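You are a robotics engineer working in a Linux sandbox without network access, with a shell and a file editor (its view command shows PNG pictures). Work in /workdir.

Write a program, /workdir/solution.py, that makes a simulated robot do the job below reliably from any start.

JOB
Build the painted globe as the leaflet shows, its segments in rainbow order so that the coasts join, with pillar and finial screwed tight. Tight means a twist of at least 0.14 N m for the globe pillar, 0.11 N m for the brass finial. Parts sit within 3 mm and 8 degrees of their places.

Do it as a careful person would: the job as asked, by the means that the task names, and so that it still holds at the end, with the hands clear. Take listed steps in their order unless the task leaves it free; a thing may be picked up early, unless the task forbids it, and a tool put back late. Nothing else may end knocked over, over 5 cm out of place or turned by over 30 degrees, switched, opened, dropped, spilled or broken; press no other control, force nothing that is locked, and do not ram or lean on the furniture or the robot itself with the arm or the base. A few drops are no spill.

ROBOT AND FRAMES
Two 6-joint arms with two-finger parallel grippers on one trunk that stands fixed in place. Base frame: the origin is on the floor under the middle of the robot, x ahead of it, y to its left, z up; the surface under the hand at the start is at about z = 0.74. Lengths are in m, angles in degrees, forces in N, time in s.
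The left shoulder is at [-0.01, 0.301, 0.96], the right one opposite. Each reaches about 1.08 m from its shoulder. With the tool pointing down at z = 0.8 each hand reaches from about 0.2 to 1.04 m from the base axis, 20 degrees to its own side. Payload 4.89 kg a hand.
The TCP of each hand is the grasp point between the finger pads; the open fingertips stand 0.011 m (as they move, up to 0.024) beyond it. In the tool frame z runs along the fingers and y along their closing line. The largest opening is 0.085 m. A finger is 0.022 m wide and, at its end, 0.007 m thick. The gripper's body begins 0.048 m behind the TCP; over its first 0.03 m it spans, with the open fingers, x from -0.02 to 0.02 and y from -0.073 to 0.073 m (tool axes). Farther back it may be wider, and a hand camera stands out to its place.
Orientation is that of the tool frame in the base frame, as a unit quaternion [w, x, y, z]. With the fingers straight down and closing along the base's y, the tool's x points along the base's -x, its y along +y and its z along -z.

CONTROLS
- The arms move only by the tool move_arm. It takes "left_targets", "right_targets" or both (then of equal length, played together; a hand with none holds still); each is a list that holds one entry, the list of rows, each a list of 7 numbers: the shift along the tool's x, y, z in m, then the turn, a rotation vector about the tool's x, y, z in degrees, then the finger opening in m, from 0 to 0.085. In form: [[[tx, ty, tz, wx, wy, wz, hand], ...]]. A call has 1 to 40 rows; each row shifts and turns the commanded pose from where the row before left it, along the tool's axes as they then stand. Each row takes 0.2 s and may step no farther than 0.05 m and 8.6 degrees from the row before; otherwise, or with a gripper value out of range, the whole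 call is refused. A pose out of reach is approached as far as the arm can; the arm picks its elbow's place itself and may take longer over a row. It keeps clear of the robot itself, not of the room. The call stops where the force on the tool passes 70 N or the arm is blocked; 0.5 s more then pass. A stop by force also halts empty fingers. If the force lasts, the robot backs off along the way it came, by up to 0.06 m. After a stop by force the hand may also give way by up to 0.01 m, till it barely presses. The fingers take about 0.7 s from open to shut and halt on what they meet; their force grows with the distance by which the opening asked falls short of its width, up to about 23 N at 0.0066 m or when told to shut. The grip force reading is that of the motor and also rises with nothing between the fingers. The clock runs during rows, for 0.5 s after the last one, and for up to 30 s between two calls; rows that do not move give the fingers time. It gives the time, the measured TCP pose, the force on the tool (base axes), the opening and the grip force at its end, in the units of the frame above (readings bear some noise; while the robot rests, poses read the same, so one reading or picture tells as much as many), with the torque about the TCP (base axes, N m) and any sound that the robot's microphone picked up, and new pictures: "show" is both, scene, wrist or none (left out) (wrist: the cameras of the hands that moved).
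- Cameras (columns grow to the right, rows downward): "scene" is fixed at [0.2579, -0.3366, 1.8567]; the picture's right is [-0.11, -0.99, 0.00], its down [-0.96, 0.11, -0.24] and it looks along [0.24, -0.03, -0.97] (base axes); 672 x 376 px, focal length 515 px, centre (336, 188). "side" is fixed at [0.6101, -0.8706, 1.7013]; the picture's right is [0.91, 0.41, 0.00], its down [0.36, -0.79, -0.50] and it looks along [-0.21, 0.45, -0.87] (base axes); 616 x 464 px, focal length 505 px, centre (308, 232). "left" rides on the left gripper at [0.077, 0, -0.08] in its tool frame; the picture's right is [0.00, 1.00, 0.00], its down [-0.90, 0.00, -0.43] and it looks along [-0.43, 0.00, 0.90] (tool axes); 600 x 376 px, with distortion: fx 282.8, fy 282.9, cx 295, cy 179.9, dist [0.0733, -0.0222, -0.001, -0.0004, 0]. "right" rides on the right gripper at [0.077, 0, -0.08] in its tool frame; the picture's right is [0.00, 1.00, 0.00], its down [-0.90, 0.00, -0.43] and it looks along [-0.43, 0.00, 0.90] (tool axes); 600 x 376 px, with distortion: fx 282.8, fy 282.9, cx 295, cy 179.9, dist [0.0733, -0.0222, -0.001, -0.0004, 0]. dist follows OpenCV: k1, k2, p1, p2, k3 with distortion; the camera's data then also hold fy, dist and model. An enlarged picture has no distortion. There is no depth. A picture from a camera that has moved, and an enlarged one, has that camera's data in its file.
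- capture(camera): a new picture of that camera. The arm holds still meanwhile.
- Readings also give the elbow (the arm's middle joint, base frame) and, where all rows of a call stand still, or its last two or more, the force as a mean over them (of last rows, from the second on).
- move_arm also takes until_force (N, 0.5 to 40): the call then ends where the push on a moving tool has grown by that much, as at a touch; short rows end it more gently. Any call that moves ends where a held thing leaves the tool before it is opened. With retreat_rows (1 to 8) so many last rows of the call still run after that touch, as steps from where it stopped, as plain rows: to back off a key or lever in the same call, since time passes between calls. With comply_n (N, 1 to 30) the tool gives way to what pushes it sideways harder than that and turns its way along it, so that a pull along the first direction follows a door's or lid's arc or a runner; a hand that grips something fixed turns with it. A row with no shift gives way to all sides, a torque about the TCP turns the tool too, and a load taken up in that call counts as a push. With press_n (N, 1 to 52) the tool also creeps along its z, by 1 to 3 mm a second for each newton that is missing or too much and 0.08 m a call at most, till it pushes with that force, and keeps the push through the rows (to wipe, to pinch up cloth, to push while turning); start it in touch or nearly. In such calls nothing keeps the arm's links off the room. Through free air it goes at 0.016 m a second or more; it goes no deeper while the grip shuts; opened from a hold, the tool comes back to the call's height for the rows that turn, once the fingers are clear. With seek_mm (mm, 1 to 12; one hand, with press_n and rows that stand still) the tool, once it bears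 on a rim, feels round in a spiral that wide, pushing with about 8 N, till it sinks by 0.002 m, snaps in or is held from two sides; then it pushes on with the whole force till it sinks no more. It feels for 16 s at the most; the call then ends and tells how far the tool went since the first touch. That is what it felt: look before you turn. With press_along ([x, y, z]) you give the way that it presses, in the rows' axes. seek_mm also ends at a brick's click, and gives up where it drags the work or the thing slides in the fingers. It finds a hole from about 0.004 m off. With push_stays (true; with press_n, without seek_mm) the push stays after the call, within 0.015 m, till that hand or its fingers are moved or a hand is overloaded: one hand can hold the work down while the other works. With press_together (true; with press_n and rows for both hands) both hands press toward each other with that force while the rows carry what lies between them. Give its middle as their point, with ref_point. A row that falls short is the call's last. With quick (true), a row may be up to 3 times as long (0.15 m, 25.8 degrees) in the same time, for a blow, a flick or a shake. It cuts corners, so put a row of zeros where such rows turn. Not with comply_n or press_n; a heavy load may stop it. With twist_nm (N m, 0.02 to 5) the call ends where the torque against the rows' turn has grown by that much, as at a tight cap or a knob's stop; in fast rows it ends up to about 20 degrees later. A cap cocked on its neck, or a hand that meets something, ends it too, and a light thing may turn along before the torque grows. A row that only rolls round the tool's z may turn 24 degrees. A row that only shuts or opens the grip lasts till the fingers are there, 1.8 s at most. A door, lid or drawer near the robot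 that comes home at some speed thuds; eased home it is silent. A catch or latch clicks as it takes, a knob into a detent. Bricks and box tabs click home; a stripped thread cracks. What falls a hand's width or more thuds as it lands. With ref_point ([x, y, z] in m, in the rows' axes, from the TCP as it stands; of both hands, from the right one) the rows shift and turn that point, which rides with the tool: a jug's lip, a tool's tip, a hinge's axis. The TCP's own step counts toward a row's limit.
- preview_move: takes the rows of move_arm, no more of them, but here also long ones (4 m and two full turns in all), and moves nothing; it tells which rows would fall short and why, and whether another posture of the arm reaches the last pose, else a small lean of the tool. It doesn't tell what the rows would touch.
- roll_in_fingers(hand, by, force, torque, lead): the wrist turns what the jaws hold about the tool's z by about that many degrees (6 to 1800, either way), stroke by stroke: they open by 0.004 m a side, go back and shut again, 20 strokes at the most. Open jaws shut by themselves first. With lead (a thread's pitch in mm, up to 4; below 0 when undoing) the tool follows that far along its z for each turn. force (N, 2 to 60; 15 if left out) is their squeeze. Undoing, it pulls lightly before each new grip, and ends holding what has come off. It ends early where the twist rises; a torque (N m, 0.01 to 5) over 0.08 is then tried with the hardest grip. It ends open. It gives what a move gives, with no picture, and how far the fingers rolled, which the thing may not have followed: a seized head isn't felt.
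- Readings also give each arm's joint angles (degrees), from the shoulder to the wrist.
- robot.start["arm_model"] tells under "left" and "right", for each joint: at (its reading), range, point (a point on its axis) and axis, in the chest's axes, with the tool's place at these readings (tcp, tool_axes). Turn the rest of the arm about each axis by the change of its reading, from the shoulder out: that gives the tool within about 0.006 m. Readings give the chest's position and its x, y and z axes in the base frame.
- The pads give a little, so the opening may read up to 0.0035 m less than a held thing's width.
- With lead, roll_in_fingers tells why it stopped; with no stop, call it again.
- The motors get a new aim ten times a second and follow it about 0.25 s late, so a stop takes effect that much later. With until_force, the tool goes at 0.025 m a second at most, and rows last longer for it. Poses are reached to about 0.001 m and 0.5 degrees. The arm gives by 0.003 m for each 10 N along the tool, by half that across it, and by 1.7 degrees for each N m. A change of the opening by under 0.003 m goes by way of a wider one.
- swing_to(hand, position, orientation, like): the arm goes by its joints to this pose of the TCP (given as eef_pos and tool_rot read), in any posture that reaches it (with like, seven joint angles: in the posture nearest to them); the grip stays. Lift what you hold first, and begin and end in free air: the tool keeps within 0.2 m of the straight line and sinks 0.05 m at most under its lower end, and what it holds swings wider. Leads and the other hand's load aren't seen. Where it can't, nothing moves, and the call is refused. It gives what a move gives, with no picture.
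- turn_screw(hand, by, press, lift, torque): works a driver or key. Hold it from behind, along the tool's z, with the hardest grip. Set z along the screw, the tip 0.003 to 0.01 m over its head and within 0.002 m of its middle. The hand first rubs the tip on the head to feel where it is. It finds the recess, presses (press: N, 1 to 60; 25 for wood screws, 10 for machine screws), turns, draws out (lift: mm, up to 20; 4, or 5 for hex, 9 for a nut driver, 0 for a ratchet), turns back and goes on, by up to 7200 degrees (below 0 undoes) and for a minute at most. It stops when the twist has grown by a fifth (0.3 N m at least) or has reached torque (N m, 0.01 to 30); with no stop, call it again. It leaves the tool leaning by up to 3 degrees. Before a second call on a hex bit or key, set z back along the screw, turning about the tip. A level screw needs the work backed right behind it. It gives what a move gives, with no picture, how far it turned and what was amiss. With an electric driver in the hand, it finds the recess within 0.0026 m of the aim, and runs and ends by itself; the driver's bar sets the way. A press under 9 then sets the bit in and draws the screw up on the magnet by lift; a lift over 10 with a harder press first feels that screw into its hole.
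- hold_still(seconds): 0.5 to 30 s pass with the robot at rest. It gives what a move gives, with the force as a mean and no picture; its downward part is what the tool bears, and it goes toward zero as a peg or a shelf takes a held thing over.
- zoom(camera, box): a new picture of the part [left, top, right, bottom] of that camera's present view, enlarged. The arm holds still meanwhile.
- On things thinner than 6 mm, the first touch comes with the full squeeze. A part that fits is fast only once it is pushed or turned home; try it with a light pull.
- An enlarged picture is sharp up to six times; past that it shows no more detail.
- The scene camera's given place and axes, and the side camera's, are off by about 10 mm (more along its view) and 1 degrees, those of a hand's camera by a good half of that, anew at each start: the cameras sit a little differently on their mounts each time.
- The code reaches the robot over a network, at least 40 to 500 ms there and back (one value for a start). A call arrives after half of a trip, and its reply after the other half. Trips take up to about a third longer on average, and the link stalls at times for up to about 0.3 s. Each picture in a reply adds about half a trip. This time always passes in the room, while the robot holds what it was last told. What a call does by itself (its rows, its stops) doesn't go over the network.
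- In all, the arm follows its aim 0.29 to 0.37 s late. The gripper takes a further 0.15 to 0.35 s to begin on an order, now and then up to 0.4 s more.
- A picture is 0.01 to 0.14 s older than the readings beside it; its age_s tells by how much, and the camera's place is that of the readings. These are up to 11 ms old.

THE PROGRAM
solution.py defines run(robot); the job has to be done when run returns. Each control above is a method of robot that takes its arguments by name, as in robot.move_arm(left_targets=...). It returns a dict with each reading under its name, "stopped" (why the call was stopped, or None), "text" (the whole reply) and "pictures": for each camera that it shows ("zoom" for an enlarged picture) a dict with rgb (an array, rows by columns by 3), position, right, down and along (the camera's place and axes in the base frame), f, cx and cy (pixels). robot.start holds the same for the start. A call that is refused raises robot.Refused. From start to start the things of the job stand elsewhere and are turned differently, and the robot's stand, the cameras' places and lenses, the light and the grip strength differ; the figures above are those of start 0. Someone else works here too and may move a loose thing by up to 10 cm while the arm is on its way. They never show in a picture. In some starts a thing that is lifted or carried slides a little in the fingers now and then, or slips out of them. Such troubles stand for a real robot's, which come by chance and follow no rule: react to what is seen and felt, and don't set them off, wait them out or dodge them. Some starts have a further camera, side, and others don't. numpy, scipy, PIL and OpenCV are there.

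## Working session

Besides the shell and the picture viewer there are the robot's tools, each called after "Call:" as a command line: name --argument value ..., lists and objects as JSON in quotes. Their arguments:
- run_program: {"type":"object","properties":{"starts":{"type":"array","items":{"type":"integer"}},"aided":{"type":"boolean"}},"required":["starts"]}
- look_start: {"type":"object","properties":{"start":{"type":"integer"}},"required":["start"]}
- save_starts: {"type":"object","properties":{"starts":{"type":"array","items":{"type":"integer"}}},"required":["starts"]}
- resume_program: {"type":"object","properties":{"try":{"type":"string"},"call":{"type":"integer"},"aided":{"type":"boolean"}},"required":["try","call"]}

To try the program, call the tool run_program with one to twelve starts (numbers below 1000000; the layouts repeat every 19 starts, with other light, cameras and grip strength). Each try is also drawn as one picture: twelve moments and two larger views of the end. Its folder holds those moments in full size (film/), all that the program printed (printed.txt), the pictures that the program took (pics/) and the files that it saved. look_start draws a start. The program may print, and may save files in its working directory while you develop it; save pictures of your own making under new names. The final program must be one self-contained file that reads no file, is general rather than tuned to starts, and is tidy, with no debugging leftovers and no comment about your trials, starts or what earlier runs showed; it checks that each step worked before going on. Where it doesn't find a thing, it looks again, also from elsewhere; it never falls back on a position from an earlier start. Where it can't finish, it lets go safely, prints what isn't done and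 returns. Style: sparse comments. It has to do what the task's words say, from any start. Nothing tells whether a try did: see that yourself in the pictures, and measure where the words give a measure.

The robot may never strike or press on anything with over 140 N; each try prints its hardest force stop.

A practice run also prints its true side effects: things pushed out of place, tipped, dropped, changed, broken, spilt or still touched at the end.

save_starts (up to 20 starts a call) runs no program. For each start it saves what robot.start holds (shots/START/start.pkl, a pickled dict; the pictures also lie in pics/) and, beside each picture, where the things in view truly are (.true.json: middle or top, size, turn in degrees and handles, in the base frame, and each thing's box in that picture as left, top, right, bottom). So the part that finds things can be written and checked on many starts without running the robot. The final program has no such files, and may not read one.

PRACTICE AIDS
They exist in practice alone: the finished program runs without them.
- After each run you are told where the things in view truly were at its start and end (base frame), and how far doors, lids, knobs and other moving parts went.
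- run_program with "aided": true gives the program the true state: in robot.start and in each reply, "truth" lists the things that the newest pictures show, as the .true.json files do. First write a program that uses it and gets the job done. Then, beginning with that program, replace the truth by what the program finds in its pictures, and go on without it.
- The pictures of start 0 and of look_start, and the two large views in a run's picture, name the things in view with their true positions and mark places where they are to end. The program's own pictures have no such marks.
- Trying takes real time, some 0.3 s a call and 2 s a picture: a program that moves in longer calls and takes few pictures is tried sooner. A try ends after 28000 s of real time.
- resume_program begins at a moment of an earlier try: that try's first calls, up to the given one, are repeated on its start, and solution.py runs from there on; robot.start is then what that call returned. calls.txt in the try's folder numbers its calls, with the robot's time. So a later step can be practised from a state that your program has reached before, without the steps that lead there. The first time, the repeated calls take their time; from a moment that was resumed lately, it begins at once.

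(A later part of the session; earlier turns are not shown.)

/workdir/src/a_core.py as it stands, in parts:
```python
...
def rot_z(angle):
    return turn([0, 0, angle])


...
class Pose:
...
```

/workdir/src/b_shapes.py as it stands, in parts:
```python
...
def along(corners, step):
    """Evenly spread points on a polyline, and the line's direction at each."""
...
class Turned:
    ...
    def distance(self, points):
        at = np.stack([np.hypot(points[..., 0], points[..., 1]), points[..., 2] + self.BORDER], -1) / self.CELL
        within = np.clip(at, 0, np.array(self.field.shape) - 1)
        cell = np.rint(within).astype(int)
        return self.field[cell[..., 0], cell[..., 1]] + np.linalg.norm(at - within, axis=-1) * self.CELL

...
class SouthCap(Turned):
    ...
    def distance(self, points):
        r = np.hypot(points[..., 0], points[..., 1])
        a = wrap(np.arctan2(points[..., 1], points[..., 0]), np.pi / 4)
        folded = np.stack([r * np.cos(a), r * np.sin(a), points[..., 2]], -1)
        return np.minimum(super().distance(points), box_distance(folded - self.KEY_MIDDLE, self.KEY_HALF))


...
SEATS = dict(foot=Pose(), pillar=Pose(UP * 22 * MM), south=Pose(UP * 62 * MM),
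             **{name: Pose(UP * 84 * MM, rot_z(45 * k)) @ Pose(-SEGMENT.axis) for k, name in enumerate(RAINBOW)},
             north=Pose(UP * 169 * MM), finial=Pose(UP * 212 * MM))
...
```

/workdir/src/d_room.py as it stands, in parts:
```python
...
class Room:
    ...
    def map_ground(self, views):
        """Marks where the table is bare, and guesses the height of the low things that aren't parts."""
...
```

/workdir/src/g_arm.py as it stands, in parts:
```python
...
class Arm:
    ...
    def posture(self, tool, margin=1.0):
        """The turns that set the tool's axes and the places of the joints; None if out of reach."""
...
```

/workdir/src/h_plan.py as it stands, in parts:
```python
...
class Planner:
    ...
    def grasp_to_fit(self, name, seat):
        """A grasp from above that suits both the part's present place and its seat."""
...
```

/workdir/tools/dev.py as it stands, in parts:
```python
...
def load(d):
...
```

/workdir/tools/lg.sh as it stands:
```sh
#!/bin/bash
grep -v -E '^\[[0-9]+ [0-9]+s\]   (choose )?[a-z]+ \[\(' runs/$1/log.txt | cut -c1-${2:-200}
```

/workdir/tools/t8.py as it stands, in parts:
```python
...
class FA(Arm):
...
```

Call:
run_program --starts '[0,1,3,5,7,9,10,17]' --aided true

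```text
start 0: the program ran to its end; ended at 1714 s after 996 calls; force stops 0; side effects: roller spacer2 was pushed out of place; picture: runs/023_start0/film.png
truly, at the start (base frame, m): weighted globe foot middle [0.543, -0.27, 0.757], turned 86.0 degrees; south cap middle [0.389, -0.166, 0.793], turned 9.0 degrees; red globe segment middle [0.802, -0.016, 0.77], turned 96.0 degrees; orange globe segment middle [0.685, -0.66, 0.79], turned 39.0 degrees; yellow globe segment middle [0.375, -0.305, 0.79], turned 90.0 degrees; green globe segment middle [0.66, 0.062, 0.755], turned -146.0 degrees; teal globe segment middle [0.43, -0.652, 0.79], turned 77.0 degrees; blue globe segment middle [0.419, -0.059, 0.799], turned 177.0 degrees; purple globe segment middle [0.335, 0.033, 0.79], turned -58.0 degrees; pink globe segment middle [0.536, -0.666, 0.79], turned -74.0 degrees; north cap middle [0.403, -0.436, 0.761], turned -87.0 degrees; globe pillar middle [0.473, 0.039, 0.84], turned -34.0 degrees; brass finial middle [0.573, -0.143, 0.754], turned -143.0 degrees; drying board middle [0.497, -0.05, 0.749], turned -90.0 degrees; drying board middle [0.497, -0.55, 0.749], turned -90.0 degrees; green tree wheel middle [0.512, 0.15, 0.748], turned -163.0 degrees
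truly, at the end (base frame, m): weighted globe foot middle [0.543, -0.27, 0.757], turned 77.0 degrees; south cap middle [0.543, -0.27, 0.855], turned 10.0 degrees; red globe segment middle [0.52, -0.303, 0.874], turned -125.0 degrees; orange globe segment middle [0.549, -0.309, 0.874], turned -80.0 degrees; yellow globe segment middle [0.575, -0.293, 0.874], turned -35.0 degrees; green globe segment middle [0.582, -0.264, 0.874], turned 9.0 degrees; teal globe segment middle [0.566, -0.238, 0.874], turned 55.0 degrees; blue globe segment middle [0.536, -0.231, 0.874], turned 100.0 degrees; purple globe segment middle [0.51, -0.248, 0.874], turned 145.0 degrees; pink globe segment middle [0.503, -0.278, 0.874], turned -170.0 degrees; north cap middle [0.543, -0.27, 0.931], turned -85.0 degrees; globe pillar middle [0.543, -0.27, 0.862], turned -31.0 degrees; brass finial middle [0.573, -0.143, 0.754], turned -143.0 degrees; drying board middle [0.497, -0.05, 0.749], turned -90.0 degrees; leaflet middle [0.808, -0.304, 0.873], turned -78.0 degrees; red hill wheel middle [0.497, 0.43, 0.748], turned -146.0 degrees
Looking again: red slipped out of the fingers
Looking again: the fingers met something at finial
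Looking again: the fingers met something at finial
Looking again: the fingers met something at finial
Looking again: the fingers met something at finial
Not done: finial

start 1: the program ran to its end; ended at 1441 s after 857 calls; force stops 0; side effects: none; picture: runs/023_start1/film.png
truly, at the start (base frame, m): weighted globe foot middle [0.499, -0.237, 0.757], turned 4.0 degrees; south cap middle [0.354, -0.183, 0.793], turned -170.0 degrees; red globe segment middle [0.626, -0.142, 0.79], turned -20.0 degrees; orange globe segment middle [0.629, -0.278, 0.79], turned 163.0 degrees; yellow globe segment middle [0.481, -0.604, 0.79], turned -26.0 degrees; green globe segment middle [0.494, 0.081, 0.79], turned 120.0 degrees; teal globe segment middle [0.505, -0.491, 0.799], turned -119.0 degrees; blue globe segment middle [0.508, -0.111, 0.79], turned 131.0 degrees; purple globe segment middle [0.684, 0.056, 0.77], turned 156.0 degrees; pink globe segment middle [0.617, -0.618, 0.79], turned -165.0 degrees; north cap middle [0.397, -0.37, 0.761], turned -90.0 degrees; globe pillar middle [0.519, -0.392, 0.84], turned 158.0 degrees; brass finial middle [0.587, -0.375, 0.754], turned 147.0 degrees; drying board middle [0.475, -0.029, 0.749], turned -91.0 degrees; green tree wheel middle [0.512, 0.2, 0.748], turned -163.0 degrees; drying board middle [0.498, -0.492, 0.749], turned -89.0 degrees
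truly, at the end (base frame, m): weighted globe foot middle [0.5, -0.237, 0.757], turned 3.0 degrees; south cap middle [0.5, -0.236, 0.855], turned -174.0 degrees; red globe segment middle [0.475, -0.267, 0.874], turned -129.0 degrees; orange globe segment middle [0.504, -0.276, 0.874], turned -83.0 degrees; yellow globe segment middle [0.53, -0.261, 0.874], turned -39.0 degrees; green globe segment middle [0.539, -0.232, 0.874], turned 6.0 degrees; teal globe segment middle [0.525, -0.206, 0.874], turned 50.0 degrees; blue globe segment middle [0.496, -0.197, 0.874], turned 96.0 degrees; purple globe segment middle [0.469, -0.211, 0.874], turned 141.0 degrees; pink globe segment middle [0.46, -0.241, 0.874], turned -174.0 degrees; north cap middle [0.499, -0.236, 0.931], turned -86.0 degrees; globe pillar middle [0.5, -0.237, 0.862], turned 165.0 degrees; brass finial middle [0.5, -0.237, 0.967], turned 145.0 degrees; leaflet middle [0.827, -0.234, 0.873], turned -83.0 degrees; drying board middle [0.498, -0.492, 0.749], turned -89.0 degrees; red hill wheel middle [0.497, 0.48, 0.748], turned -146.0 degrees
Looking again: purple slipped out of the fingers
The globe is built.

start 3: the program ran to its end; ended at 1220 s after 724 calls; force stops 0; side effects: none; picture: runs/023_start3/film.png
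truly, at the start (base frame, m): weighted globe foot middle [0.589, -0.358, 0.757], turned 93.0 degrees; south cap middle [0.555, -0.198, 0.793], turned -97.0 degrees; red globe segment middle [0.434, -0.247, 0.79], turned 24.0 degrees; orange globe segment middle [0.648, -0.526, 0.799], turned 144.0 degrees; yellow globe segment middle [0.456, -0.657, 0.771], turned -73.0 degrees; green globe segment middle [0.444, -0.153, 0.79], turned -78.0 degrees; teal globe segment middle [0.537, -0.666, 0.79], turned 155.0 degrees; blue globe segment middle [0.411, 0.071, 0.79], turned 90.0 degrees; purple globe segment middle [0.686, -0.075, 0.799], turned 85.0 degrees; pink globe segment middle [0.54, -0.53, 0.799], turned -93.0 degrees; north cap middle [0.422, -0.421, 0.761], turned -90.0 degrees; globe pillar middle [0.559, 0.074, 0.84], turned 172.0 degrees; brass finial middle [0.724, -0.275, 0.754], turned -124.0 degrees; drying board middle [0.547, -0.05, 0.749], turned -90.0 degrees; drying board middle [0.559, -0.547, 0.749], turned -89.0 degrees; green tree wheel middle [0.562, 0.15, 0.748], turned -163.0 degrees
truly, at the end (base frame, m): weighted globe foot middle [0.588, -0.358, 0.757], turned 87.0 degrees; south cap middle [0.588, -0.358, 0.855], turned -96.0 degrees; red globe segment middle [0.557, -0.383, 0.874], turned -141.0 degrees; orange globe segment middle [0.584, -0.397, 0.874], turned -96.0 degrees; yellow globe segment middle [0.613, -0.389, 0.874], turned -51.0 degrees; green globe segment middle [0.627, -0.362, 0.874], turned -6.0 degrees; teal globe segment middle [0.619, -0.333, 0.874], turned 39.0 degrees; blue globe segment middle [0.592, -0.318, 0.874], turned 84.0 degrees; purple globe segment middle [0.563, -0.327, 0.874], turned 129.0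 degrees; pink globe segment middle [0.548, -0.354, 0.874], turned 174.0 degrees; north cap middle [0.588, -0.358, 0.931], turned -85.0 degrees; globe pillar middle [0.588, -0.358, 0.862], turned 173.0 degrees; brass finial middle [0.588, -0.358, 0.967], turned -121.0 degrees; drying board middle [0.559, -0.547, 0.749], turned -89.0 degrees; red hill wheel middle [0.547, 0.43, 0.748], turned -146.0 degrees
The globe is built.

start 5: the program ran to its end; ended at 1426 s after 784 calls; force stops 0; side effects: none; picture: runs/023_start5/film.png
truly, at the start (base frame, m): weighted globe foot middle [0.497, -0.35, 0.757], turned -90.0 degrees; south cap middle [0.37, -0.231, 0.793], turned -89.0 degrees; red globe segment middle [0.41, 0.009, 0.771], turned 55.0 degrees; orange globe segment middle [0.637, -0.422, 0.79], turned 97.0 degrees; yellow globe segment middle [0.369, -0.671, 0.79], turned -37.0 degrees; green globe segment middle [0.546, -0.204, 0.79], turned 42.0 degrees; teal globe segment middle [0.603, -0.532, 0.771], turned 61.0 degrees; blue globe segment middle [0.438, -0.119, 0.799], turned -169.0 degrees; purple globe segment middle [0.636, 0.039, 0.77], turned -179.0 degrees; pink globe segment middle [0.468, -0.613, 0.799], turned 86.0 degrees; north cap middle [0.407, -0.477, 0.761], turned -94.0 degrees; globe pillar middle [0.383, -0.33, 0.84], turned -125.0 degrees; brass finial middle [0.656, -0.272, 0.754], turned -38.0 degrees; drying board middle [0.476, -0.093, 0.749], turned -87.0 degrees; green tree wheel middle [0.512, 0.1, 0.748], turned -163.0 degrees; drying board middle [0.508, -0.619, 0.749], turned -94.0 degrees
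truly, at the end (base frame, m): weighted globe foot middle [0.494, -0.357, 0.757], turned -99.0 degrees; south cap middle [0.494, -0.357, 0.855], turned -91.0 degrees; red globe segment middle [0.465, -0.385, 0.874], turned -135.0 degrees; orange globe segment middle [0.493, -0.396, 0.874], turned -90.0 degrees; yellow globe segment middle [0.521, -0.385, 0.874], turned -46.0 degrees; green globe segment middle [0.533, -0.358, 0.874], turned -1.0 degrees; teal globe segment middle [0.522, -0.329, 0.874], turned 44.0 degrees; blue globe segment middle [0.495, -0.317, 0.874], turned 89.0 degrees; purple globe segment middle [0.466, -0.328, 0.874], turned 134.0 degrees; pink globe segment middle [0.453, -0.356, 0.874], turned 179.0 degrees; north cap middle [0.494, -0.357, 0.931], turned -107.0 degrees; globe pillar middle [0.494, -0.357, 0.862], turned -121.0 degrees; brass finial middle [0.494, -0.357, 0.967], turned -36.0 degrees; leaflet middle [0.814, -0.243, 0.873], turned -82.0 degrees; drying board middle [0.476, -0.093, 0.749], turned -87.0 degrees; red hill wheel middle [0.497, 0.38, 0.748], turned -146.0 degrees
The globe is built.

start 7: the program ran to its end; ended at 1558 s after 774 calls; force stops 0; side effects: none; picture: runs/023_start7/film.png
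truly, at the start (base frame, m): weighted globe foot middle [0.559, -0.247, 0.757], turned 144.0 degrees; south cap middle [0.399, -0.134, 0.793], turned -85.0 degrees; red globe segment middle [0.51, 0.094, 0.79], turned 142.0 degrees; orange globe segment middle [0.673, -0.419, 0.79], turned -38.0 degrees; yellow globe segment middle [0.343, -0.533, 0.799], turned -169.0 degrees; green globe segment middle [0.519, -0.022, 0.799], turned -91.0 degrees; teal globe segment middle [0.76, -0.441, 0.79], turned -87.0 degrees; blue globe segment middle [0.348, 0.068, 0.79], turned -46.0 degrees; purple globe segment middle [0.554, -0.133, 0.755], turned 33.0 degrees; pink globe segment middle [0.4, -0.626, 0.79], turned -116.0 degrees; north cap middle [0.396, -0.359, 0.761], turned -89.0 degrees; globe pillar middle [0.603, 0.103, 0.84], turned 18.0 degrees; brass finial middle [0.39, -0.225, 0.754], turned 22.0 degrees; drying board middle [0.478, -0.018, 0.749], turned -91.0 degrees; drying board middle [0.497, -0.5, 0.749], turned -90.0 degrees; black spacer middle [0.427, 0.18, 0.744], turned -180.0 degrees
truly, at the end (base frame, m): weighted globe foot middle [0.558, -0.249, 0.757], turned 139.0 degrees; south cap middle [0.557, -0.25, 0.855], turned -98.0 degrees; red globe segment middle [0.525, -0.274, 0.874], turned -143.0 degrees; orange globe segment middle [0.552, -0.289, 0.874], turned -97.0 degrees; yellow globe segment middle [0.581, -0.281, 0.874], turned -53.0 degrees; green globe segment middle [0.596, -0.256, 0.874], turned -8.0 degrees; teal globe segment middle [0.589, -0.226, 0.874], turned 37.0 degrees; blue globe segment middle [0.563, -0.211, 0.874], turned 82.0 degrees; purple globe segment middle [0.534, -0.218, 0.874], turned 127.0 degrees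; pink globe segment middle [0.518, -0.244, 0.874], turned 172.0 degrees; north cap middle [0.557, -0.25, 0.931], turned -79.0 degrees; globe pillar middle [0.558, -0.249, 0.862], turned 21.0 degrees; brass finial middle [0.558, -0.249, 0.967], turned 26.0 degrees; drying board middle [0.497, -0.5, 0.749], turned -90.0 degrees; large thumb nut middle [0.397, 0.35, 0.747], turned 180.0 degrees; leaflet middle [0.806, -0.143, 0.873], turned -95.0 degrees
The globe is built.

start 9: the program ran to its end; ended at 1334 s after 767 calls; force stops 0; side effects: none; picture: runs/023_start9/film.png
truly, at the start (base frame, m): weighted globe foot middle [0.578, -0.286, 0.757], turned -112.0 degrees; south cap middle [0.397, -0.213, 0.793], turned -8.0 degrees; red globe segment middle [0.572, 0.114, 0.755], turned 159.0 degrees; orange globe segment middle [0.633, -0.462, 0.799], turned 61.0 degrees; yellow globe segment middle [0.556, -0.604, 0.79], turned 86.0 degrees; green globe segment middle [0.354, 0.121, 0.79], turned 166.0 degrees; teal globe segment middle [0.373, -0.648, 0.79], turned 100.0 degrees; blue globe segment middle [0.411, -0.101, 0.79], turned 173.0 degrees; purple globe segment middle [0.53, -0.096, 0.77], turned -23.0 degrees; pink globe segment middle [0.466, -0.606, 0.79], turned 73.0 degrees; north cap middle [0.411, -0.35, 0.761], turned -87.0 degrees; globe pillar middle [0.63, -0.117, 0.84], turned 160.0 degrees; brass finial middle [0.498, -0.12, 0.754], turned 72.0 degrees; drying board middle [0.497, 0.0, 0.749], turned -90.0 degrees; drying board middle [0.511, -0.49, 0.749], turned -92.0 degrees; black spacer middle [0.427, 0.18, 0.744], turned -180.0 degrees
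truly, at the end (base frame, m): weighted globe foot middle [0.62, -0.219, 0.757], turned -112.0 degrees; south cap middle [0.62, -0.219, 0.855], turned -8.0 degrees; red globe segment middle [0.588, -0.243, 0.874], turned -143.0 degrees; orange globe segment middle [0.614, -0.259, 0.874], turned -98.0 degrees; yellow globe segment middle [0.643, -0.251, 0.874], turned -53.0 degrees; green globe segment middle [0.659, -0.225, 0.874], turned -8.0 degrees; teal globe segment middle [0.652, -0.196, 0.874], turned 37.0 degrees; blue globe segment middle [0.626, -0.18, 0.874], turned 82.0 degrees; purple globe segment middle [0.596, -0.187, 0.874], turned 127.0 degrees; pink globe segment middle [0.581, -0.214, 0.874], turned 172.0 degrees; north cap middle [0.62, -0.219, 0.931], turned -87.0 degrees; globe pillar middle [0.62, -0.219, 0.862], turned 165.0 degrees; brass finial middle [0.62, -0.219, 0.967], turned 82.0 degrees; drying board middle [0.511, -0.49, 0.749], turned -92.0 degrees; red hill wheel middle [0.497, 0.48, 0.748], turned -146.0 degrees; leaflet middle [0.817, -0.307, 0.873], turned -92.0 degrees
Looking again: the foot's stud is not where it was seen
The globe is built.

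start 10: the program ran to its end; ended at 1911 s after 1047 calls; force stops 0; side effects: none; picture: runs/023_start10/film.png
truly, at the start (base frame, m): weighted globe foot middle [0.497, -0.25, 0.757], turned -90.0 degrees; south cap middle [0.398, -0.111, 0.793], turned -91.0 degrees; red globe segment middle [0.486, 0.031, 0.799], turned -79.0 degrees; orange globe segment middle [0.509, -0.463, 0.799], turned -20.0 degrees; yellow globe segment middle [0.343, -0.519, 0.799], turned -82.0 degrees; green globe segment middle [0.598, -0.09, 0.779], turned 159.0 degrees; teal globe segment middle [0.438, -0.632, 0.79], turned 143.0 degrees; blue globe segment middle [0.337, 0.15, 0.77], turned -152.0 degrees; purple globe segment middle [0.651, 0.087, 0.755], turned -9.0 degrees; pink globe segment middle [0.625, -0.253, 0.79], turned -51.0 degrees; north cap middle [0.373, -0.367, 0.761], turned -92.0 degrees; globe pillar middle [0.575, -0.134, 0.84], turned 132.0 degrees; brass finial middle [0.654, -0.414, 0.754], turned 33.0 degrees; drying board middle [0.506, 0.015, 0.749], turned -97.0 degrees; drying board middle [0.497, -0.5, 0.749], turned -90.0 degrees; black spacer middle [0.427, 0.18, 0.744], turned -180.0 degrees
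truly, at the end (base frame, m): weighted globe foot middle [0.494, -0.253, 0.757], turned -96.0 degrees; south cap middle [0.494, -0.253, 0.855], turned -90.0 degrees; red globe segment middle [0.465, -0.281, 0.874], turned -134.0 degrees; orange globe segment middle [0.493, -0.292, 0.874], turned -90.0 degrees; yellow globe segment middle [0.521, -0.281, 0.874], turned -45.0 degrees; green globe segment middle [0.533, -0.253, 0.874], turned -1.0 degrees; teal globe segment middle [0.522, -0.225, 0.874], turned 44.0 degrees; blue globe segment middle [0.494, -0.213, 0.874], turned 89.0 degrees; purple globe segment middle [0.651, 0.087, 0.755], turned -9.0 degrees; pink globe segment middle [0.625, -0.253, 0.79], turned -51.0 degrees; north cap middle [0.373, -0.367, 0.761], turned -92.0 degrees; globe pillar middle [0.494, -0.253, 0.862], turned 135.0 degrees; brass finial middle [0.654, -0.414, 0.754], turned 33.0 degrees; leaflet middle [0.786, 0.33, 0.873], turned -90.0 degrees; yellow road wheel middle [0.607, 0.23, 0.748], turned -129.0 degrees; green tree wheel middle [0.512, 0.2, 0.748], turned -163.0 degrees
Looking again: green slipped out of the fingers
Looking again: blue slipped out of the fingers
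Looking again: blue slipped out of the fingers
Looking again: purple is not where it was
Looking again: purple is not where it was
Not done: purple, pink, north, finial

start 17: the program ran to its end; ended at 1224 s after 719 calls; force stops 0; side effects: none; picture: runs/023_start17/film.png
truly, at the start (base frame, m): weighted globe foot middle [0.497, -0.4, 0.757], turned -90.0 degrees; south cap middle [0.408, -0.263, 0.793], turned -2.0 degrees; red globe segment middle [0.44, -0.058, 0.79], turned -92.0 degrees; orange globe segment middle [0.636, -0.563, 0.77], turned 144.0 degrees; yellow globe segment middle [0.434, -0.763, 0.79], turned 1.0 degrees; green globe segment middle [0.577, -0.163, 0.799], turned 47.0 degrees; teal globe segment middle [0.597, -0.78, 0.79], turned 77.0 degrees; blue globe segment middle [0.379, -0.366, 0.79], turned -8.0 degrees; purple globe segment middle [0.731, -0.131, 0.79], turned -54.0 degrees; pink globe segment middle [0.424, -0.66, 0.799], turned 115.0 degrees; north cap middle [0.406, -0.53, 0.761], turned -90.0 degrees; globe pillar middle [0.609, -0.33, 0.84], turned 66.0 degrees; brass finial middle [0.531, -0.254, 0.754], turned 73.0 degrees; black spacer middle [0.427, 0.03, 0.744], turned -180.0 degrees; drying board middle [0.497, -0.15, 0.749], turned -90.0 degrees; green tree wheel middle [0.512, 0.05, 0.748], turned -163.0 degrees
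truly, at the end (base frame, m): weighted globe foot middle [0.497, -0.401, 0.757], turned -91.0 degrees; south cap middle [0.497, -0.401, 0.855], turned -7.0 degrees; red globe segment middle [0.465, -0.425, 0.874], turned -142.0 degrees; orange globe segment middle [0.492, -0.441, 0.874], turned -97.0 degrees; yellow globe segment middle [0.521, -0.433, 0.874], turned -52.0 degrees; green globe segment middle [0.537, -0.406, 0.874], turned -7.0 degrees; teal globe segment middle [0.528, -0.377, 0.874], turned 38.0 degrees; blue globe segment middle [0.502, -0.362, 0.874], turned 83.0 degrees; purple globe segment middle [0.473, -0.37, 0.874], turned 128.0 degrees; pink globe segment middle [0.457, -0.396, 0.874], turned 173.0 degrees; north cap middle [0.497, -0.401, 0.931], turned -91.0 degrees; globe pillar middle [0.497, -0.401, 0.862], turned 73.0 degrees; brass finial middle [0.497, -0.401, 0.967], turned 80.0 degrees
The globe is built.
```

```bash
cd /workdir; f(){ tools/lg.sh $1 150 | grep -v -E 'vs truth|leaflet|line up|globe \[' | sed 's/(right hand).*measured//' | awk "/$2/{f=1} /$3/{if(f) exit} f"; }; f 023_start0 "locate red" "inspect red"; f 023_start0 "locate finial" "survey"; echo; f 023_start1 "locate purple" "inspect purple"; echo; f 023_start10 "locate green" "locate pillar";  f 023_start10 "locate blue" "xxx"
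```

```text
[219 380s] locate red 3 0.65 [754.51  -3.58 780.94] 92.6
[221 389s] drag red 0 0.05258507184864189 [-0.06 -0.01  0.  ]
[223 393s]   pinch 0.0518 10.9
[235 414s] locate red 3 0.72 [695.42 -18.18 780.61] 92.5
[236 414s] shift red tool tilt 20 20 [0.52 0.09 0.78] 92 [  23.7    -7.4   -18.69 -142.47] [ 33.02  19.56   4.52 -17.9 ]
[240 427s] hover red [ 0.29 -0.38  0.24] 0.8 lean 110 contact 0.007 0.0248
[242 431s] grip 0.0105 [0.3 0.3 0.9] [-0.44 -2.22 -0.59]
[246 440s] in hand red [ 0.33  0.24 -3.49] [ -0.32 -19.66  -3.88] 0.85 (2, -18)
[249 449s] put down [-0.5  0.   1.5] 10.221765283895955
[260 465s] locate red 3 0.67 [523.72  90.3  780.82] 92.5
[261 465s] shift red tool tilt 23 70 [0.45 0.05 0.74] 0 [ 33.45 -22.19   3.97  -9.64] [22.79 65.44 34.61 14.55]
[264 473s] hover red [-0.16  0.02 -0.02] 0.93 lean 70 contact 0.0095 0.0248
[266 478s] grip 0.0109 [-0.3 -0.2 -0.3] [-0.49  0.91 -0.62]
[269 486s] SOUND ['heard: thud']
[269 486s] STOP stopped in row 29  [ 0.3 -0.3 -0.1] [0.47 0.04 0.96]
Looking again: red slipped out of the fingers
[307 538s] survey 18 2467 [-4.43 -3.83 -1.71] [ 0.66 -0.09  0.07]
[334 583s] locate red 3 0.66 [455.97 120.2  749.5 ] 82.2
[336 589s] drag red 0 0.06225178733204429 [-0.01 -0.06  0.  ]
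[338 594s]   pinch 0.062 11.2
[345 605s] PREVIEW 16 right hand would fall short: row 15 (row 15: the arm would meet the other arm; short by 0.005 m and 0.0 degrees; no clear postur
[346 605s] PREVIEW 17 right hand would fall short: row 16 (row 16: the arm would meet the other arm; short by 0.005 m and 0.0 degrees; no clear postur
[352 615s] locate red 3 0.71 [440.77  59.64 750.28] 90.0
[353 615s] shift red tool tilt 10 10 [ 0.72 -0.44  0.75] 90 [ 50.28   5.51  -8.36 123.55] [-16.34  -9.71   2.4  -13.76]
[356 622s] hover red [0.18 0.23 0.05] 0.91 lean 80 contact 0.01 0.0248
[358 626s] grip 0.0109 [-0.2 -0.9 -0.2] [-0.34  1.35 -1.1 ]
[363 637s] in hand red [-0.33  0.18  0.03] [-0.35  0.18 -0.47] 0.88 (0, 0)
[366 644s] put down [-0.4  0.4 -0.4] -0.7193945354704301
[377 660s] locate red 3 0.57 [ 719.29 -436.23  749.75] 90.0
[378 660s] shift red tool tilt 20 70 [ 0.68 -0.45  0.74] 0 [-17.53 -19.35   5.09 165.83] [-31.25 -64.87  36.37 -15.55]
[381 666s] hover red [ 0.25 -0.22  0.71] 0.94 lean -70 contact 0.0065 0.0248
[383 670s] grip 0.0106 [0.3 0.2 0.8] [ 0.85 -0.02  0.45]
[388 683s] in hand red [ 0.71  0.32 -0.18] [ 2.21 -3.12  0.66] 0.93 (0, 0)
[391 690s] put down [ 0.6 -0.2  0.5] -0.1601326964814076
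[402 708s] locate red 3 0.81 [ 675.47 -453.62  739.33] 0.1
[405 715s] hover red [ 0.49  0.29 -0.2 ] 0.94 lean 0 contact 0.0105 0.0248
[407 719s] grip 0.0109 [0.  0.4 0.3] [-0.42  0.82  0.38]
[412 728s] in hand red [0.31 0.24 0.05] [-0.1  -0.17 -0.17] 0.95 (0, 0)
[422 744s] sink -0.3 [-0.25  0.19  0.  ] [ 0.1  -0.08  0.97] [0.06 0.25]
[779 1359s] locate finial 3 0.72 [ 572.66 -144.76  740.04] 0.3
[782 1367s] hover finial [0.21 0.75 0.01] 1.0 lean 0 contact 0.0075 0.038
[783 1370s] STOP stopped in row 10 (right hand): the arm was blocked (forearm on something outside); the commanded po [-0.2  0.4 -0.4] [ 0.57 -0.14  0
Looking again: the fingers met something at finial

[462 791s] locate purple 3 0.62 [648.62  21.11 780.79] 92.1
[463 791s] shift purple tool tilt 22 22 [0.51 0.12 0.78] 92 [ 35.08  -0.91 -22.07  -7.93] [ 28.07   6.82  21.06 156.09]
[466 799s] hover purple [-0.14 -0.17  0.24] 0.93 lean -90 contact 0.0105 0.0248
[468 803s] grip 0.011 [ 0.8 -0.5  0.3] [ 0.36 -0.24 -0.47]
[473 816s] in hand purple [-0.91  0.22  1.38] [-0.34  1.27 -0.26] 1.0 (0, 0)
[476 822s] put down [0.2 0.  0.2] -0.10052694353324121
[487 840s] locate purple 3 0.59 [505.57 119.55 780.95] 92.7
[488 840s] shift purple tool tilt 33 60 [0.49 0.08 0.74] 0 [ 33.45 -31.52   9.14 -14.52] [26.82 55.63 27.65 17.61]
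[491 847s] hover purple [-0.29  0.18  0.31] 0.96 lean 60 contact 0.0095 0.0248
[493 851s] grip 0.0106 [ 0.2 -0.2 -0.6] [-1.42  1.67 -0.16]
[497 861s] in hand purple [-0.57  0.15 -0.44] [ 1.2   0.45 -0.28] 0.88 (0, 0)
[500 868s] put down [0.5 0.4 0. ] -0.5487373801293938
[511 884s] locate purple 3 0.87 [485.95  81.3  738.92] 0.2
[514 891s] hover purple [ 0.22 -0.67  0.13] 0.96 lean 0 contact 0.0105 0.0248
[516 895s] grip 0.0109 [0.9 0.1 0.3] [-0.04  0.26 -0.63]
[519 901s] SOUND ['heard: thud']
[519 901s] STOP stopped in row 18  [0.1 0.5 0.2] [ 0.39 -0.15  0.97]
Looking again: purple slipped out of the fingers
[557 953s] survey 18 2291 [ -2.92  -0.31 -10.65] [ 0.37 -0.51  0.26]
[584 1000s] locate purple 3 0.67 [449.61 -97.89 750.69] 90.0
[585 1000s] PREVIEW 25 right hand would fall short: row 25 (row 25: the arm would meet the robot's body; short by 0.007 m and 0.0 degrees; no clear po
[586 1000s] shift purple tool tilt 20 70 [0.44 0.09 0.74] 0 [ 15.52 -18.56   7.5  158.74] [ 33.47 -68.98  17.55  -6.61]
[590 1014s] hover purple [ 0.58 -0.4   0.45] 0.97 lean -70 contact 0.0095 0.0248
[592 1018s] grip 0.0108 [-0.8  0.5 -0.5] [ 0.47 -0.59  0.27]
[597 1034s] in hand purple [-0.21  0.26  0.34] [-0.86 -0.47 -0.02] 0.97 (0, 0)
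[600 1040s] put down [0.1 0.2 0.2] -0.1126048932195145
[611 1056s] locate purple 3 0.84 [444.97  89.17 738.81] 0.1
[614 1062s] hover purple [-0.69  0.28  0.04] 0.95 lean 0 contact 0.0105 0.0248
[616 1066s] grip 0.0108 [ 0.6 -0.4  0.4] [-0.08  0.66  0.48]
[622 1081s] in hand purple [ 0.36  0.07 -0.38] [-0.08  0.23 -0.3 ] 0.99 (0, 0)
[628 1091s] sink -0.6 [ 0.04  0.28 -0.6 ] [ 0.06 -0.12  1.17] [0.69 0.12]

[89 183s] locate green 3 0.73 [611.73 -52.56 747.53] 57.4
[90 183s] shift green tool tilt 39 39 [ 0.68 -0.08  0.75] 57 [ 21.39  36.32 -14.24 -48.84] [ 10.96  37.17  11.46 -15.66]
[93 193s] hover green [0.54 0.31 0.3 ] 0.95 lean 90 contact 0.0105 0.0248
[95 198s] grip 0.0108 [ 0.   0.8 -0.6] [ 0.28  0.28 -0.32]
[99 206s] in hand green [-0.82 -0.08  0.28] [-0.   -0.6  -1.01] 1.0 (0, 0)
[102 213s] put down [ 0.   1.  -0.3] 3.2292829902155207
[647 1222s] locate blue 3 0.7 [340.41 100.15 780.85] 92.5
[648 1222s] PREVIEW 35 right hand would fall short: row 19, 20, 21, 22 (row 19: the arm would meet the other arm; short by 0.003 m and 2.0 degrees; an
[649 1222s] PREVIEW 35 right hand would fall short: row 19, 20, 21, 22 (row 19: the arm would meet the other arm; short by 0.003 m and 2.0 degrees; an
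[650 1222s] PREVIEW 34 right hand would fall short: row 19, 20, 21, 22 (row 19: the arm would meet the other arm; short by 0.003 m and 2.0 degrees; an
[651 1222s] PREVIEW 35 right hand would fall short: row 19, 20, 21, 22 (row 19: the arm would meet the other arm; short by 0.003 m and 2.0 degrees; an
[652 1222s] PREVIEW 35 right hand would fall short: row 11, 12, 13, 14 (row 11: the arm would meet the other arm; short by 0.004 m and 1.0 degrees; an
[653 1222s] PREVIEW 22 right hand would fall short: row 6, 7, 8 (row 6: the arm would meet the other arm; short by 0.004 m and 1.0 degrees; another po
[654 1222s] PREVIEW 34 right hand would fall short: row 11, 12, 13, 14 (row 11: the arm would meet the other arm; short by 0.004 m and 1.0 degrees; an
[655 1222s] PREVIEW 20 right hand would fall short: row 6, 7, 8 (row 6: the arm would meet the other arm; short by 0.004 m and 1.0 degrees; another po
[656 1222s] PREVIEW 35 right hand would fall short: row 18, 19, 20, 21 (row 18: the arm would meet the other arm; short by 0.006 m and 4.0 degrees; an
[657 1222s] PREVIEW 35 right hand would fall short: row 18, 19, 20, 21 (row 18: the arm would meet the other arm; short by 0.006 m and 4.0 degrees; an
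[658 1222s] PREVIEW 34 right hand would fall short: row 18, 19, 20, 21 (row 18: the arm would meet the other arm; short by 0.006 m and 4.0 degrees; an
[659 1222s] PREVIEW 33 right hand would fall short: row 18, 19, 20, 21 (row 18: the arm would meet the other arm; short by 0.006 m and 4.0 degrees; an
[660 1222s] PREVIEW 19 right hand would fall short: row 6, 7, 8 (row 6: the arm would meet the other arm; short by 0.007 m and 1.0 degrees; another po
[661 1222s] PREVIEW 22 right hand would fall short: row 6, 7, 8 (row 6: the arm would meet the other arm; short by 0.007 m and 1.0 degrees; another po
[662 1222s] PREVIEW 35 right hand would fall short: row 11, 12, 13, 14 (row 11: the arm would meet the other arm; short by 0.007 m and 1.0 degrees; an
[663 1222s] PREVIEW 23 right hand would fall short: row 6, 7, 8 (row 6: the arm would meet the other arm; short by 0.007 m and 1.0 degrees; another po
[664 1222s] PREVIEW 19 right hand would fall short: row 19 (row 19: the arm would meet the robot's body; short by 0.012 m and 0.0 degrees; no clear po
[665 1222s] shift blue tool tilt 25 70 [0.43 0.11 0.74] 0 [ 62.41  14.53 -19.96 -28.07] [ 41.95 -69.98   2.29  -0.83]
[669 1239s] hover blue [ 0.18 -0.24  0.28] 0.91 lean -70 contact 0.0095 0.0248
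[671 1244s] grip 0.0111 [ 0.7  0.1 -0.4] [-1.56 -0.06 -0.14]
[674 1248s] STOP stopped in row 7   [0.  0.  0.3] [0.33 0.21 0.91]
Looking again: blue slipped out of the fingers
[712 1313s] survey 18 1809 [ 2.91  1.21 -2.49] [ 0.04 -0.36 -0.52]
[757 1400s] locate blue 3 0.69 [336.23 116.15 773.86] 83.3
[758 1400s] shift blue tool tilt 33 50 [0.4  0.12 0.74] 0 [ 63.1   28.31 -18.23 149.85] [40.8  48.98 11.66  9.97]
[761 1406s] hover blue [ 0.26 -0.11 -0.15] 0.91 lean 50 contact 0.009 0.0248
[763 1410s] grip 0.0107 [0.6 0.1 0.4] [-0.96  0.33 -0.3 ]
Looking again: blue slipped out of the fingers
[765 1413s] STOP stopped in row 1   [ 0.2 -0.3  0. ] [0.32 0.22 0.82
[803 1481s] survey 18 1393 [ 2.73  1.5  -2.7 ] [ 0.07 -0.34 -0.58]
[807 1500s] PREVIEW 16 right hand would fall short: row 11, 12, 13, 14, 15 (row 11: the arm would meet the other arm; short by 0.008 m and 1.0 degrees
[808 1500s] PREVIEW 17 right hand would fall short: row 12, 13, 14, 15, 16 (row 12: the arm would meet the other arm; short by 0.027 m and 2.0 degrees
[809 1500s] PREVIEW 17 right hand would fall short: row 13, 14, 15, 16 (row 13: the arm would meet the other arm; short by 0.007 m and 0.0 degrees; no
[810 1500s] PREVIEW 19 right hand would fall short: row 11, 12, 13, 14, 15, 16, 17, 18 (row 11: the arm would meet the other arm; short by 0.006 m and
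[810 1500s] no route [0.16 0.32 1.05]
[814 1507s] PREVIEW 19 right hand would fall short: row 7, 8, 9, 10, 11, 12, 13, 14, 15, 16, 17 (row 7: the arm would meet the other arm; short by 0.0
[815 1507s] PREVIEW 19 right hand would fall short: row 11, 12, 13, 14, 15, 16, 17, 18 (row 11: the arm would meet the other arm; short by 0.004 m and
[816 1507s] PREVIEW 19 right hand would fall short: row 5, 6, 7, 8, 9, 10, 11, 12, 13, 14 (row 5: the arm would meet the other arm; short by 0.007 m a
[817 1507s] PREVIEW 19 right hand would fall short: row 14, 15, 16, 17, 18 (row 14: the arm would meet the other arm; short by 0.008 m and 3.0 degrees
[817 1507s] no route [0.11 0.23 1.05]
[818 1507s] PREVIEW 14 right hand would fall short: row 5, 6, 7, 8 (row 5: the arm would meet the other arm; short by 0.011 m and 3.0 degrees; no clea
[819 1507s] PREVIEW 14 right hand would fall short: row 10, 11, 12, 13 (row 10: the arm would meet the other arm; short by 0.008 m and 2.0 degrees; no
[820 1507s] PREVIEW 14 right hand would fall short: row 3, 4, 5, 6, 7, 8 (row 3: the arm would meet the other arm; short by 0.017 m and 4.0 degrees; n
[821 1507s] PREVIEW 16 right hand would fall short: row 13, 14, 15 (row 13: the arm would meet the other arm; short by 0.007 m and 2.0 degrees; no cle
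[821 1507s] no route [0.1  0.1  1.05]
[822 1507s] PREVIEW 14 right hand would fall short: row 13 (row 13: the arm would meet the other arm; short by 0.011 m and 4.0 degrees; no clear postu
[823 1507s] PREVIEW 14 right hand would fall short: row 13 (row 13: the arm would meet the other arm; short by 0.004 m and 1.0 degrees; no clear postu
[824 1507s] PREVIEW 14 right hand would fall short: row 4, 5, 6, 7, 8 (row 4: the arm would meet the other arm; short by 0.019 m and 7.0 degrees; no c
[881 1604s] locate blue 3 0.61 [358.3  115.77 781.21] 92.7
[882 1604s] PREVIEW 36 right hand would fall short: row 21, 22, 23 (row 21: the arm would meet the other arm; short by 0.028 m and 0.0 degrees; anothe
[883 1604s] PREVIEW 36 right hand would fall short: row 21, 22, 23 (row 21: the arm would meet the other arm; short by 0.028 m and 0.0 degrees; anothe
[884 1604s] PREVIEW 36 right hand would fall short: row 21, 22, 23 (row 21: the arm would meet the other arm; short by 0.028 m and 0.0 degrees; anothe
[885 1604s] PREVIEW 35 right hand would fall short: row 21, 22, 23 (row 21: the arm would meet the other arm; short by 0.028 m and 0.0 degrees; anothe
[886 1604s] PREVIEW 32 right hand would fall short: row 12, 13, 14 (row 12: the arm would meet the other arm; short by 0.03 m and 0.0 degrees; another
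[887 1604s] PREVIEW 20 right hand would fall short: row 7, 8, 9, 10, 11, 12, 13, 14, 15, 16, 17, 18, 19, 20 (row 7: the arm would meet the other arm; 
[888 1604s] PREVIEW 30 right hand would fall short: row 12, 13, 14 (row 12: the arm would meet the other arm; short by 0.03 m and 0.0 degrees; another
[889 1604s] PREVIEW 21 right hand would fall short: row 6, 8, 9, 10, 11, 12, 13, 14, 15, 16, 17, 18, 19, 20, 21 (row 6: the arm would meet the other a
[890 1604s] shift blue tool tilt 34 60 [0.4  0.13 0.74] 0 [ 63.58  28.72 -19.08 -48.87] [ 46.99 -59.98  -2.22   1.28]
[894 1620s] hover blue [ 0.36 -0.14  0.16] 0.96 lean -60 contact 0.0095 0.0248
[896 1625s] grip 0.011 [ 0.1 -0.4  0. ] [ 0.87 -0.31 -0.98]
[900 1635s] in hand blue [-0.51  1.32  1.83] [ 2.01 -7.5   1.76] 0.59 (16, 0)
[903 1643s] put down [0.7 0.6 0.4] -0.7165736427885427
[914 1661s] locate blue 3 0.85 [402.33 126.16 739.07] 0.2
[917 1667s] hover blue [0.7  0.13 0.03] 0.94 lean 0 contact 0.011 0.0248
[919 1672s] grip 0.0106 [ 0.  -0.1 -0.3] [ 0.12  0.26 -0.33]
[924 1681s] in hand blue [-0.49  0.11  0.17] [ 0.11  0.21 -0.03] 0.98 (0, 0)
[931 1695s] sink -0.9 [-0.3 -0.4  0. ] [ 0.36 -0.08  0.6 ] [-0.03 -0.2 ]
[944 1716s] inspect blue [ 0.64  0.14 -0.85] [0.21 0.12 0.06] 0.93
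[954 1741s] locate purple 3 0.43 [633.42  39.03 750.  ] 90.0
Looking again: purple is not where it was
[991 1802s] survey 18 1755 [ 2.98  1.27 -1.94] [ 0.09 -0.35 -0.53]
[1046 1909s] locate purple 3 0.39 [633.45  38.88 749.77] 89.9
Looking again: purple is not where it was
Not done: purple, pink, north, finial
```

```bash
cd /workdir && ls runs/023_start0/film; tools/lg.sh 023_start0 260 | grep -E "blocked|hover finial"; cat > /tmp/a.py <<'E'
exec(open('tools/t8.py').read().split('for d in sys')[0])
d='runs/013_start57'
S,C,T,m,pts=load(d); room=Room(.74,S,[Pose(*v) for v in pickle.load(open(d+'/leaf.pkl','rb'))])
room.parts={n:Pose(*v) for n,v in pickle.load(open(d+'/parts.pkl','rb')).items()}; room.map_ground(S)
st=pickle.load(open('shots/0/start.pkl','rb')); arm=FA(st); P=Planner(arm,room); globe=Pose([.543,-.27,.74],rot_z(235))
for n in list(SEATS)[:-1]: room.parts[n]=globe@SEATS[n]
g=P.grasp_to_fit('finial',globe@SEATS['finial']); t=room.parts['finial']@g.pose; np.set_printoptions(precision=3)
po=arm.posture(t); print(t.p,po,arm.base); L=along(po[1],.03)[0]; print(room.distance(L,within=.2)); print(st['arm_model']['right'])
E
python /tmp/a.py
```

```text
00_0s.png
01_35s.png
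02_119s.png
03_174s.png
04_280s.png
05_392s.png
06_610s.png
07_843s.png
08_1046s.png
09_1225s.png
10_1512s.png
11_1714s.png
[782 1367s] hover finial [0.21 0.75 0.01] 1.0 lean 0 contact 0.0075 0.038
[783 1370s] STOP stopped in row 10 (right hand): the arm was blocked (forearm on something outside); the commanded po [-0.2  0.4 -0.4] [ 0.57 -0.14  0.79]
[852 1481s] hover finial [0.22 0.75 0.05] 1.0 lean 0 contact 0.0075 0.038
[853 1485s] STOP stopped in row 10 (right hand): the arm was blocked (forearm on something outside); the commanded po [0.2 0.1 0.8] [ 0.58 -0.15  0.79]
[922 1595s] hover finial [0.3  0.38 0.08] 0.99 lean 0 contact 0.0075 0.038
[923 1599s] STOP stopped in row 10 (right hand): the arm was blocked (forearm on something outside); the commanded po [ 1.  -1.2  0.1] [ 0.57 -0.14  0.79]
[992 1704s] hover finial [0.38 0.56 0.04] 1.0 lean 0 contact 0.0075 0.038
[993 1708s] STOP stopped in row 10 (right hand): the arm was blocked (forearm on something outside); the commanded po [ 0.1 -0.3  0.2] [ 0.58 -0.14  0.79]
[ 0.573 -0.142  0.767] (array([15.231,  0.909, -0.176, 70.269]), array([[ 0.281, -0.36 ,  1.318],
       [ 0.516, -0.296,  1.011],
       [ 0.48 , -0.166,  1.011],
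       [ 0.577, -0.14 ,  1.009]])) [ 0.06 -0.42  0.96]
[0.2   0.2   0.2   0.2   0.2   0.2   0.2   0.2   0.2   0.173 0.144 0.115 0.087 0.068 0.07  0.08  0.098 0.114 0.114 0.115 0.12 ]
{'at': [-23.76, -20.88, 0.0, 127.43, 106.55, 90.0, -23.76], 'range': [[-170.0, 170.0], [-95.0, 112.0], [0.0, 0.0], [2.0, 164.0], [-66.0, 273.0], [-170.0, 170.0], [-175.0, 175.0]], 'point': [[0.06, -0.42, 0.0], [0.1156, -0.2937, 0.0], [0.1156, -0.2937, 0.0], [-0.0758, -0.3526, 0.3971], [0.2681, -0.5039, 0.2854], [0.3192, -0.3877, 0.2854], [0.4108, -0.428, 0.1854]], 'axis': [[0.0, 0.0, 1.0], [0.4028, 0.9153, 0.0], [0.0, 0.0, 0.0], [0.4028, 0.9153, 0.0], [-0.4028, -0.9153, 0.0], [-0.9153, 0.4028, 0.0], [0.0, 0.0, -1.0]], 'slides': [False, False, False, False, False, False, False], 'tcp': [0.4108, -0.428, 0.0434], 'tool_axes': [[-1.0, 0.0, 0.0], [0.0, 1.0, 0.0], [0.0, 0.0, -1.0]]}
```

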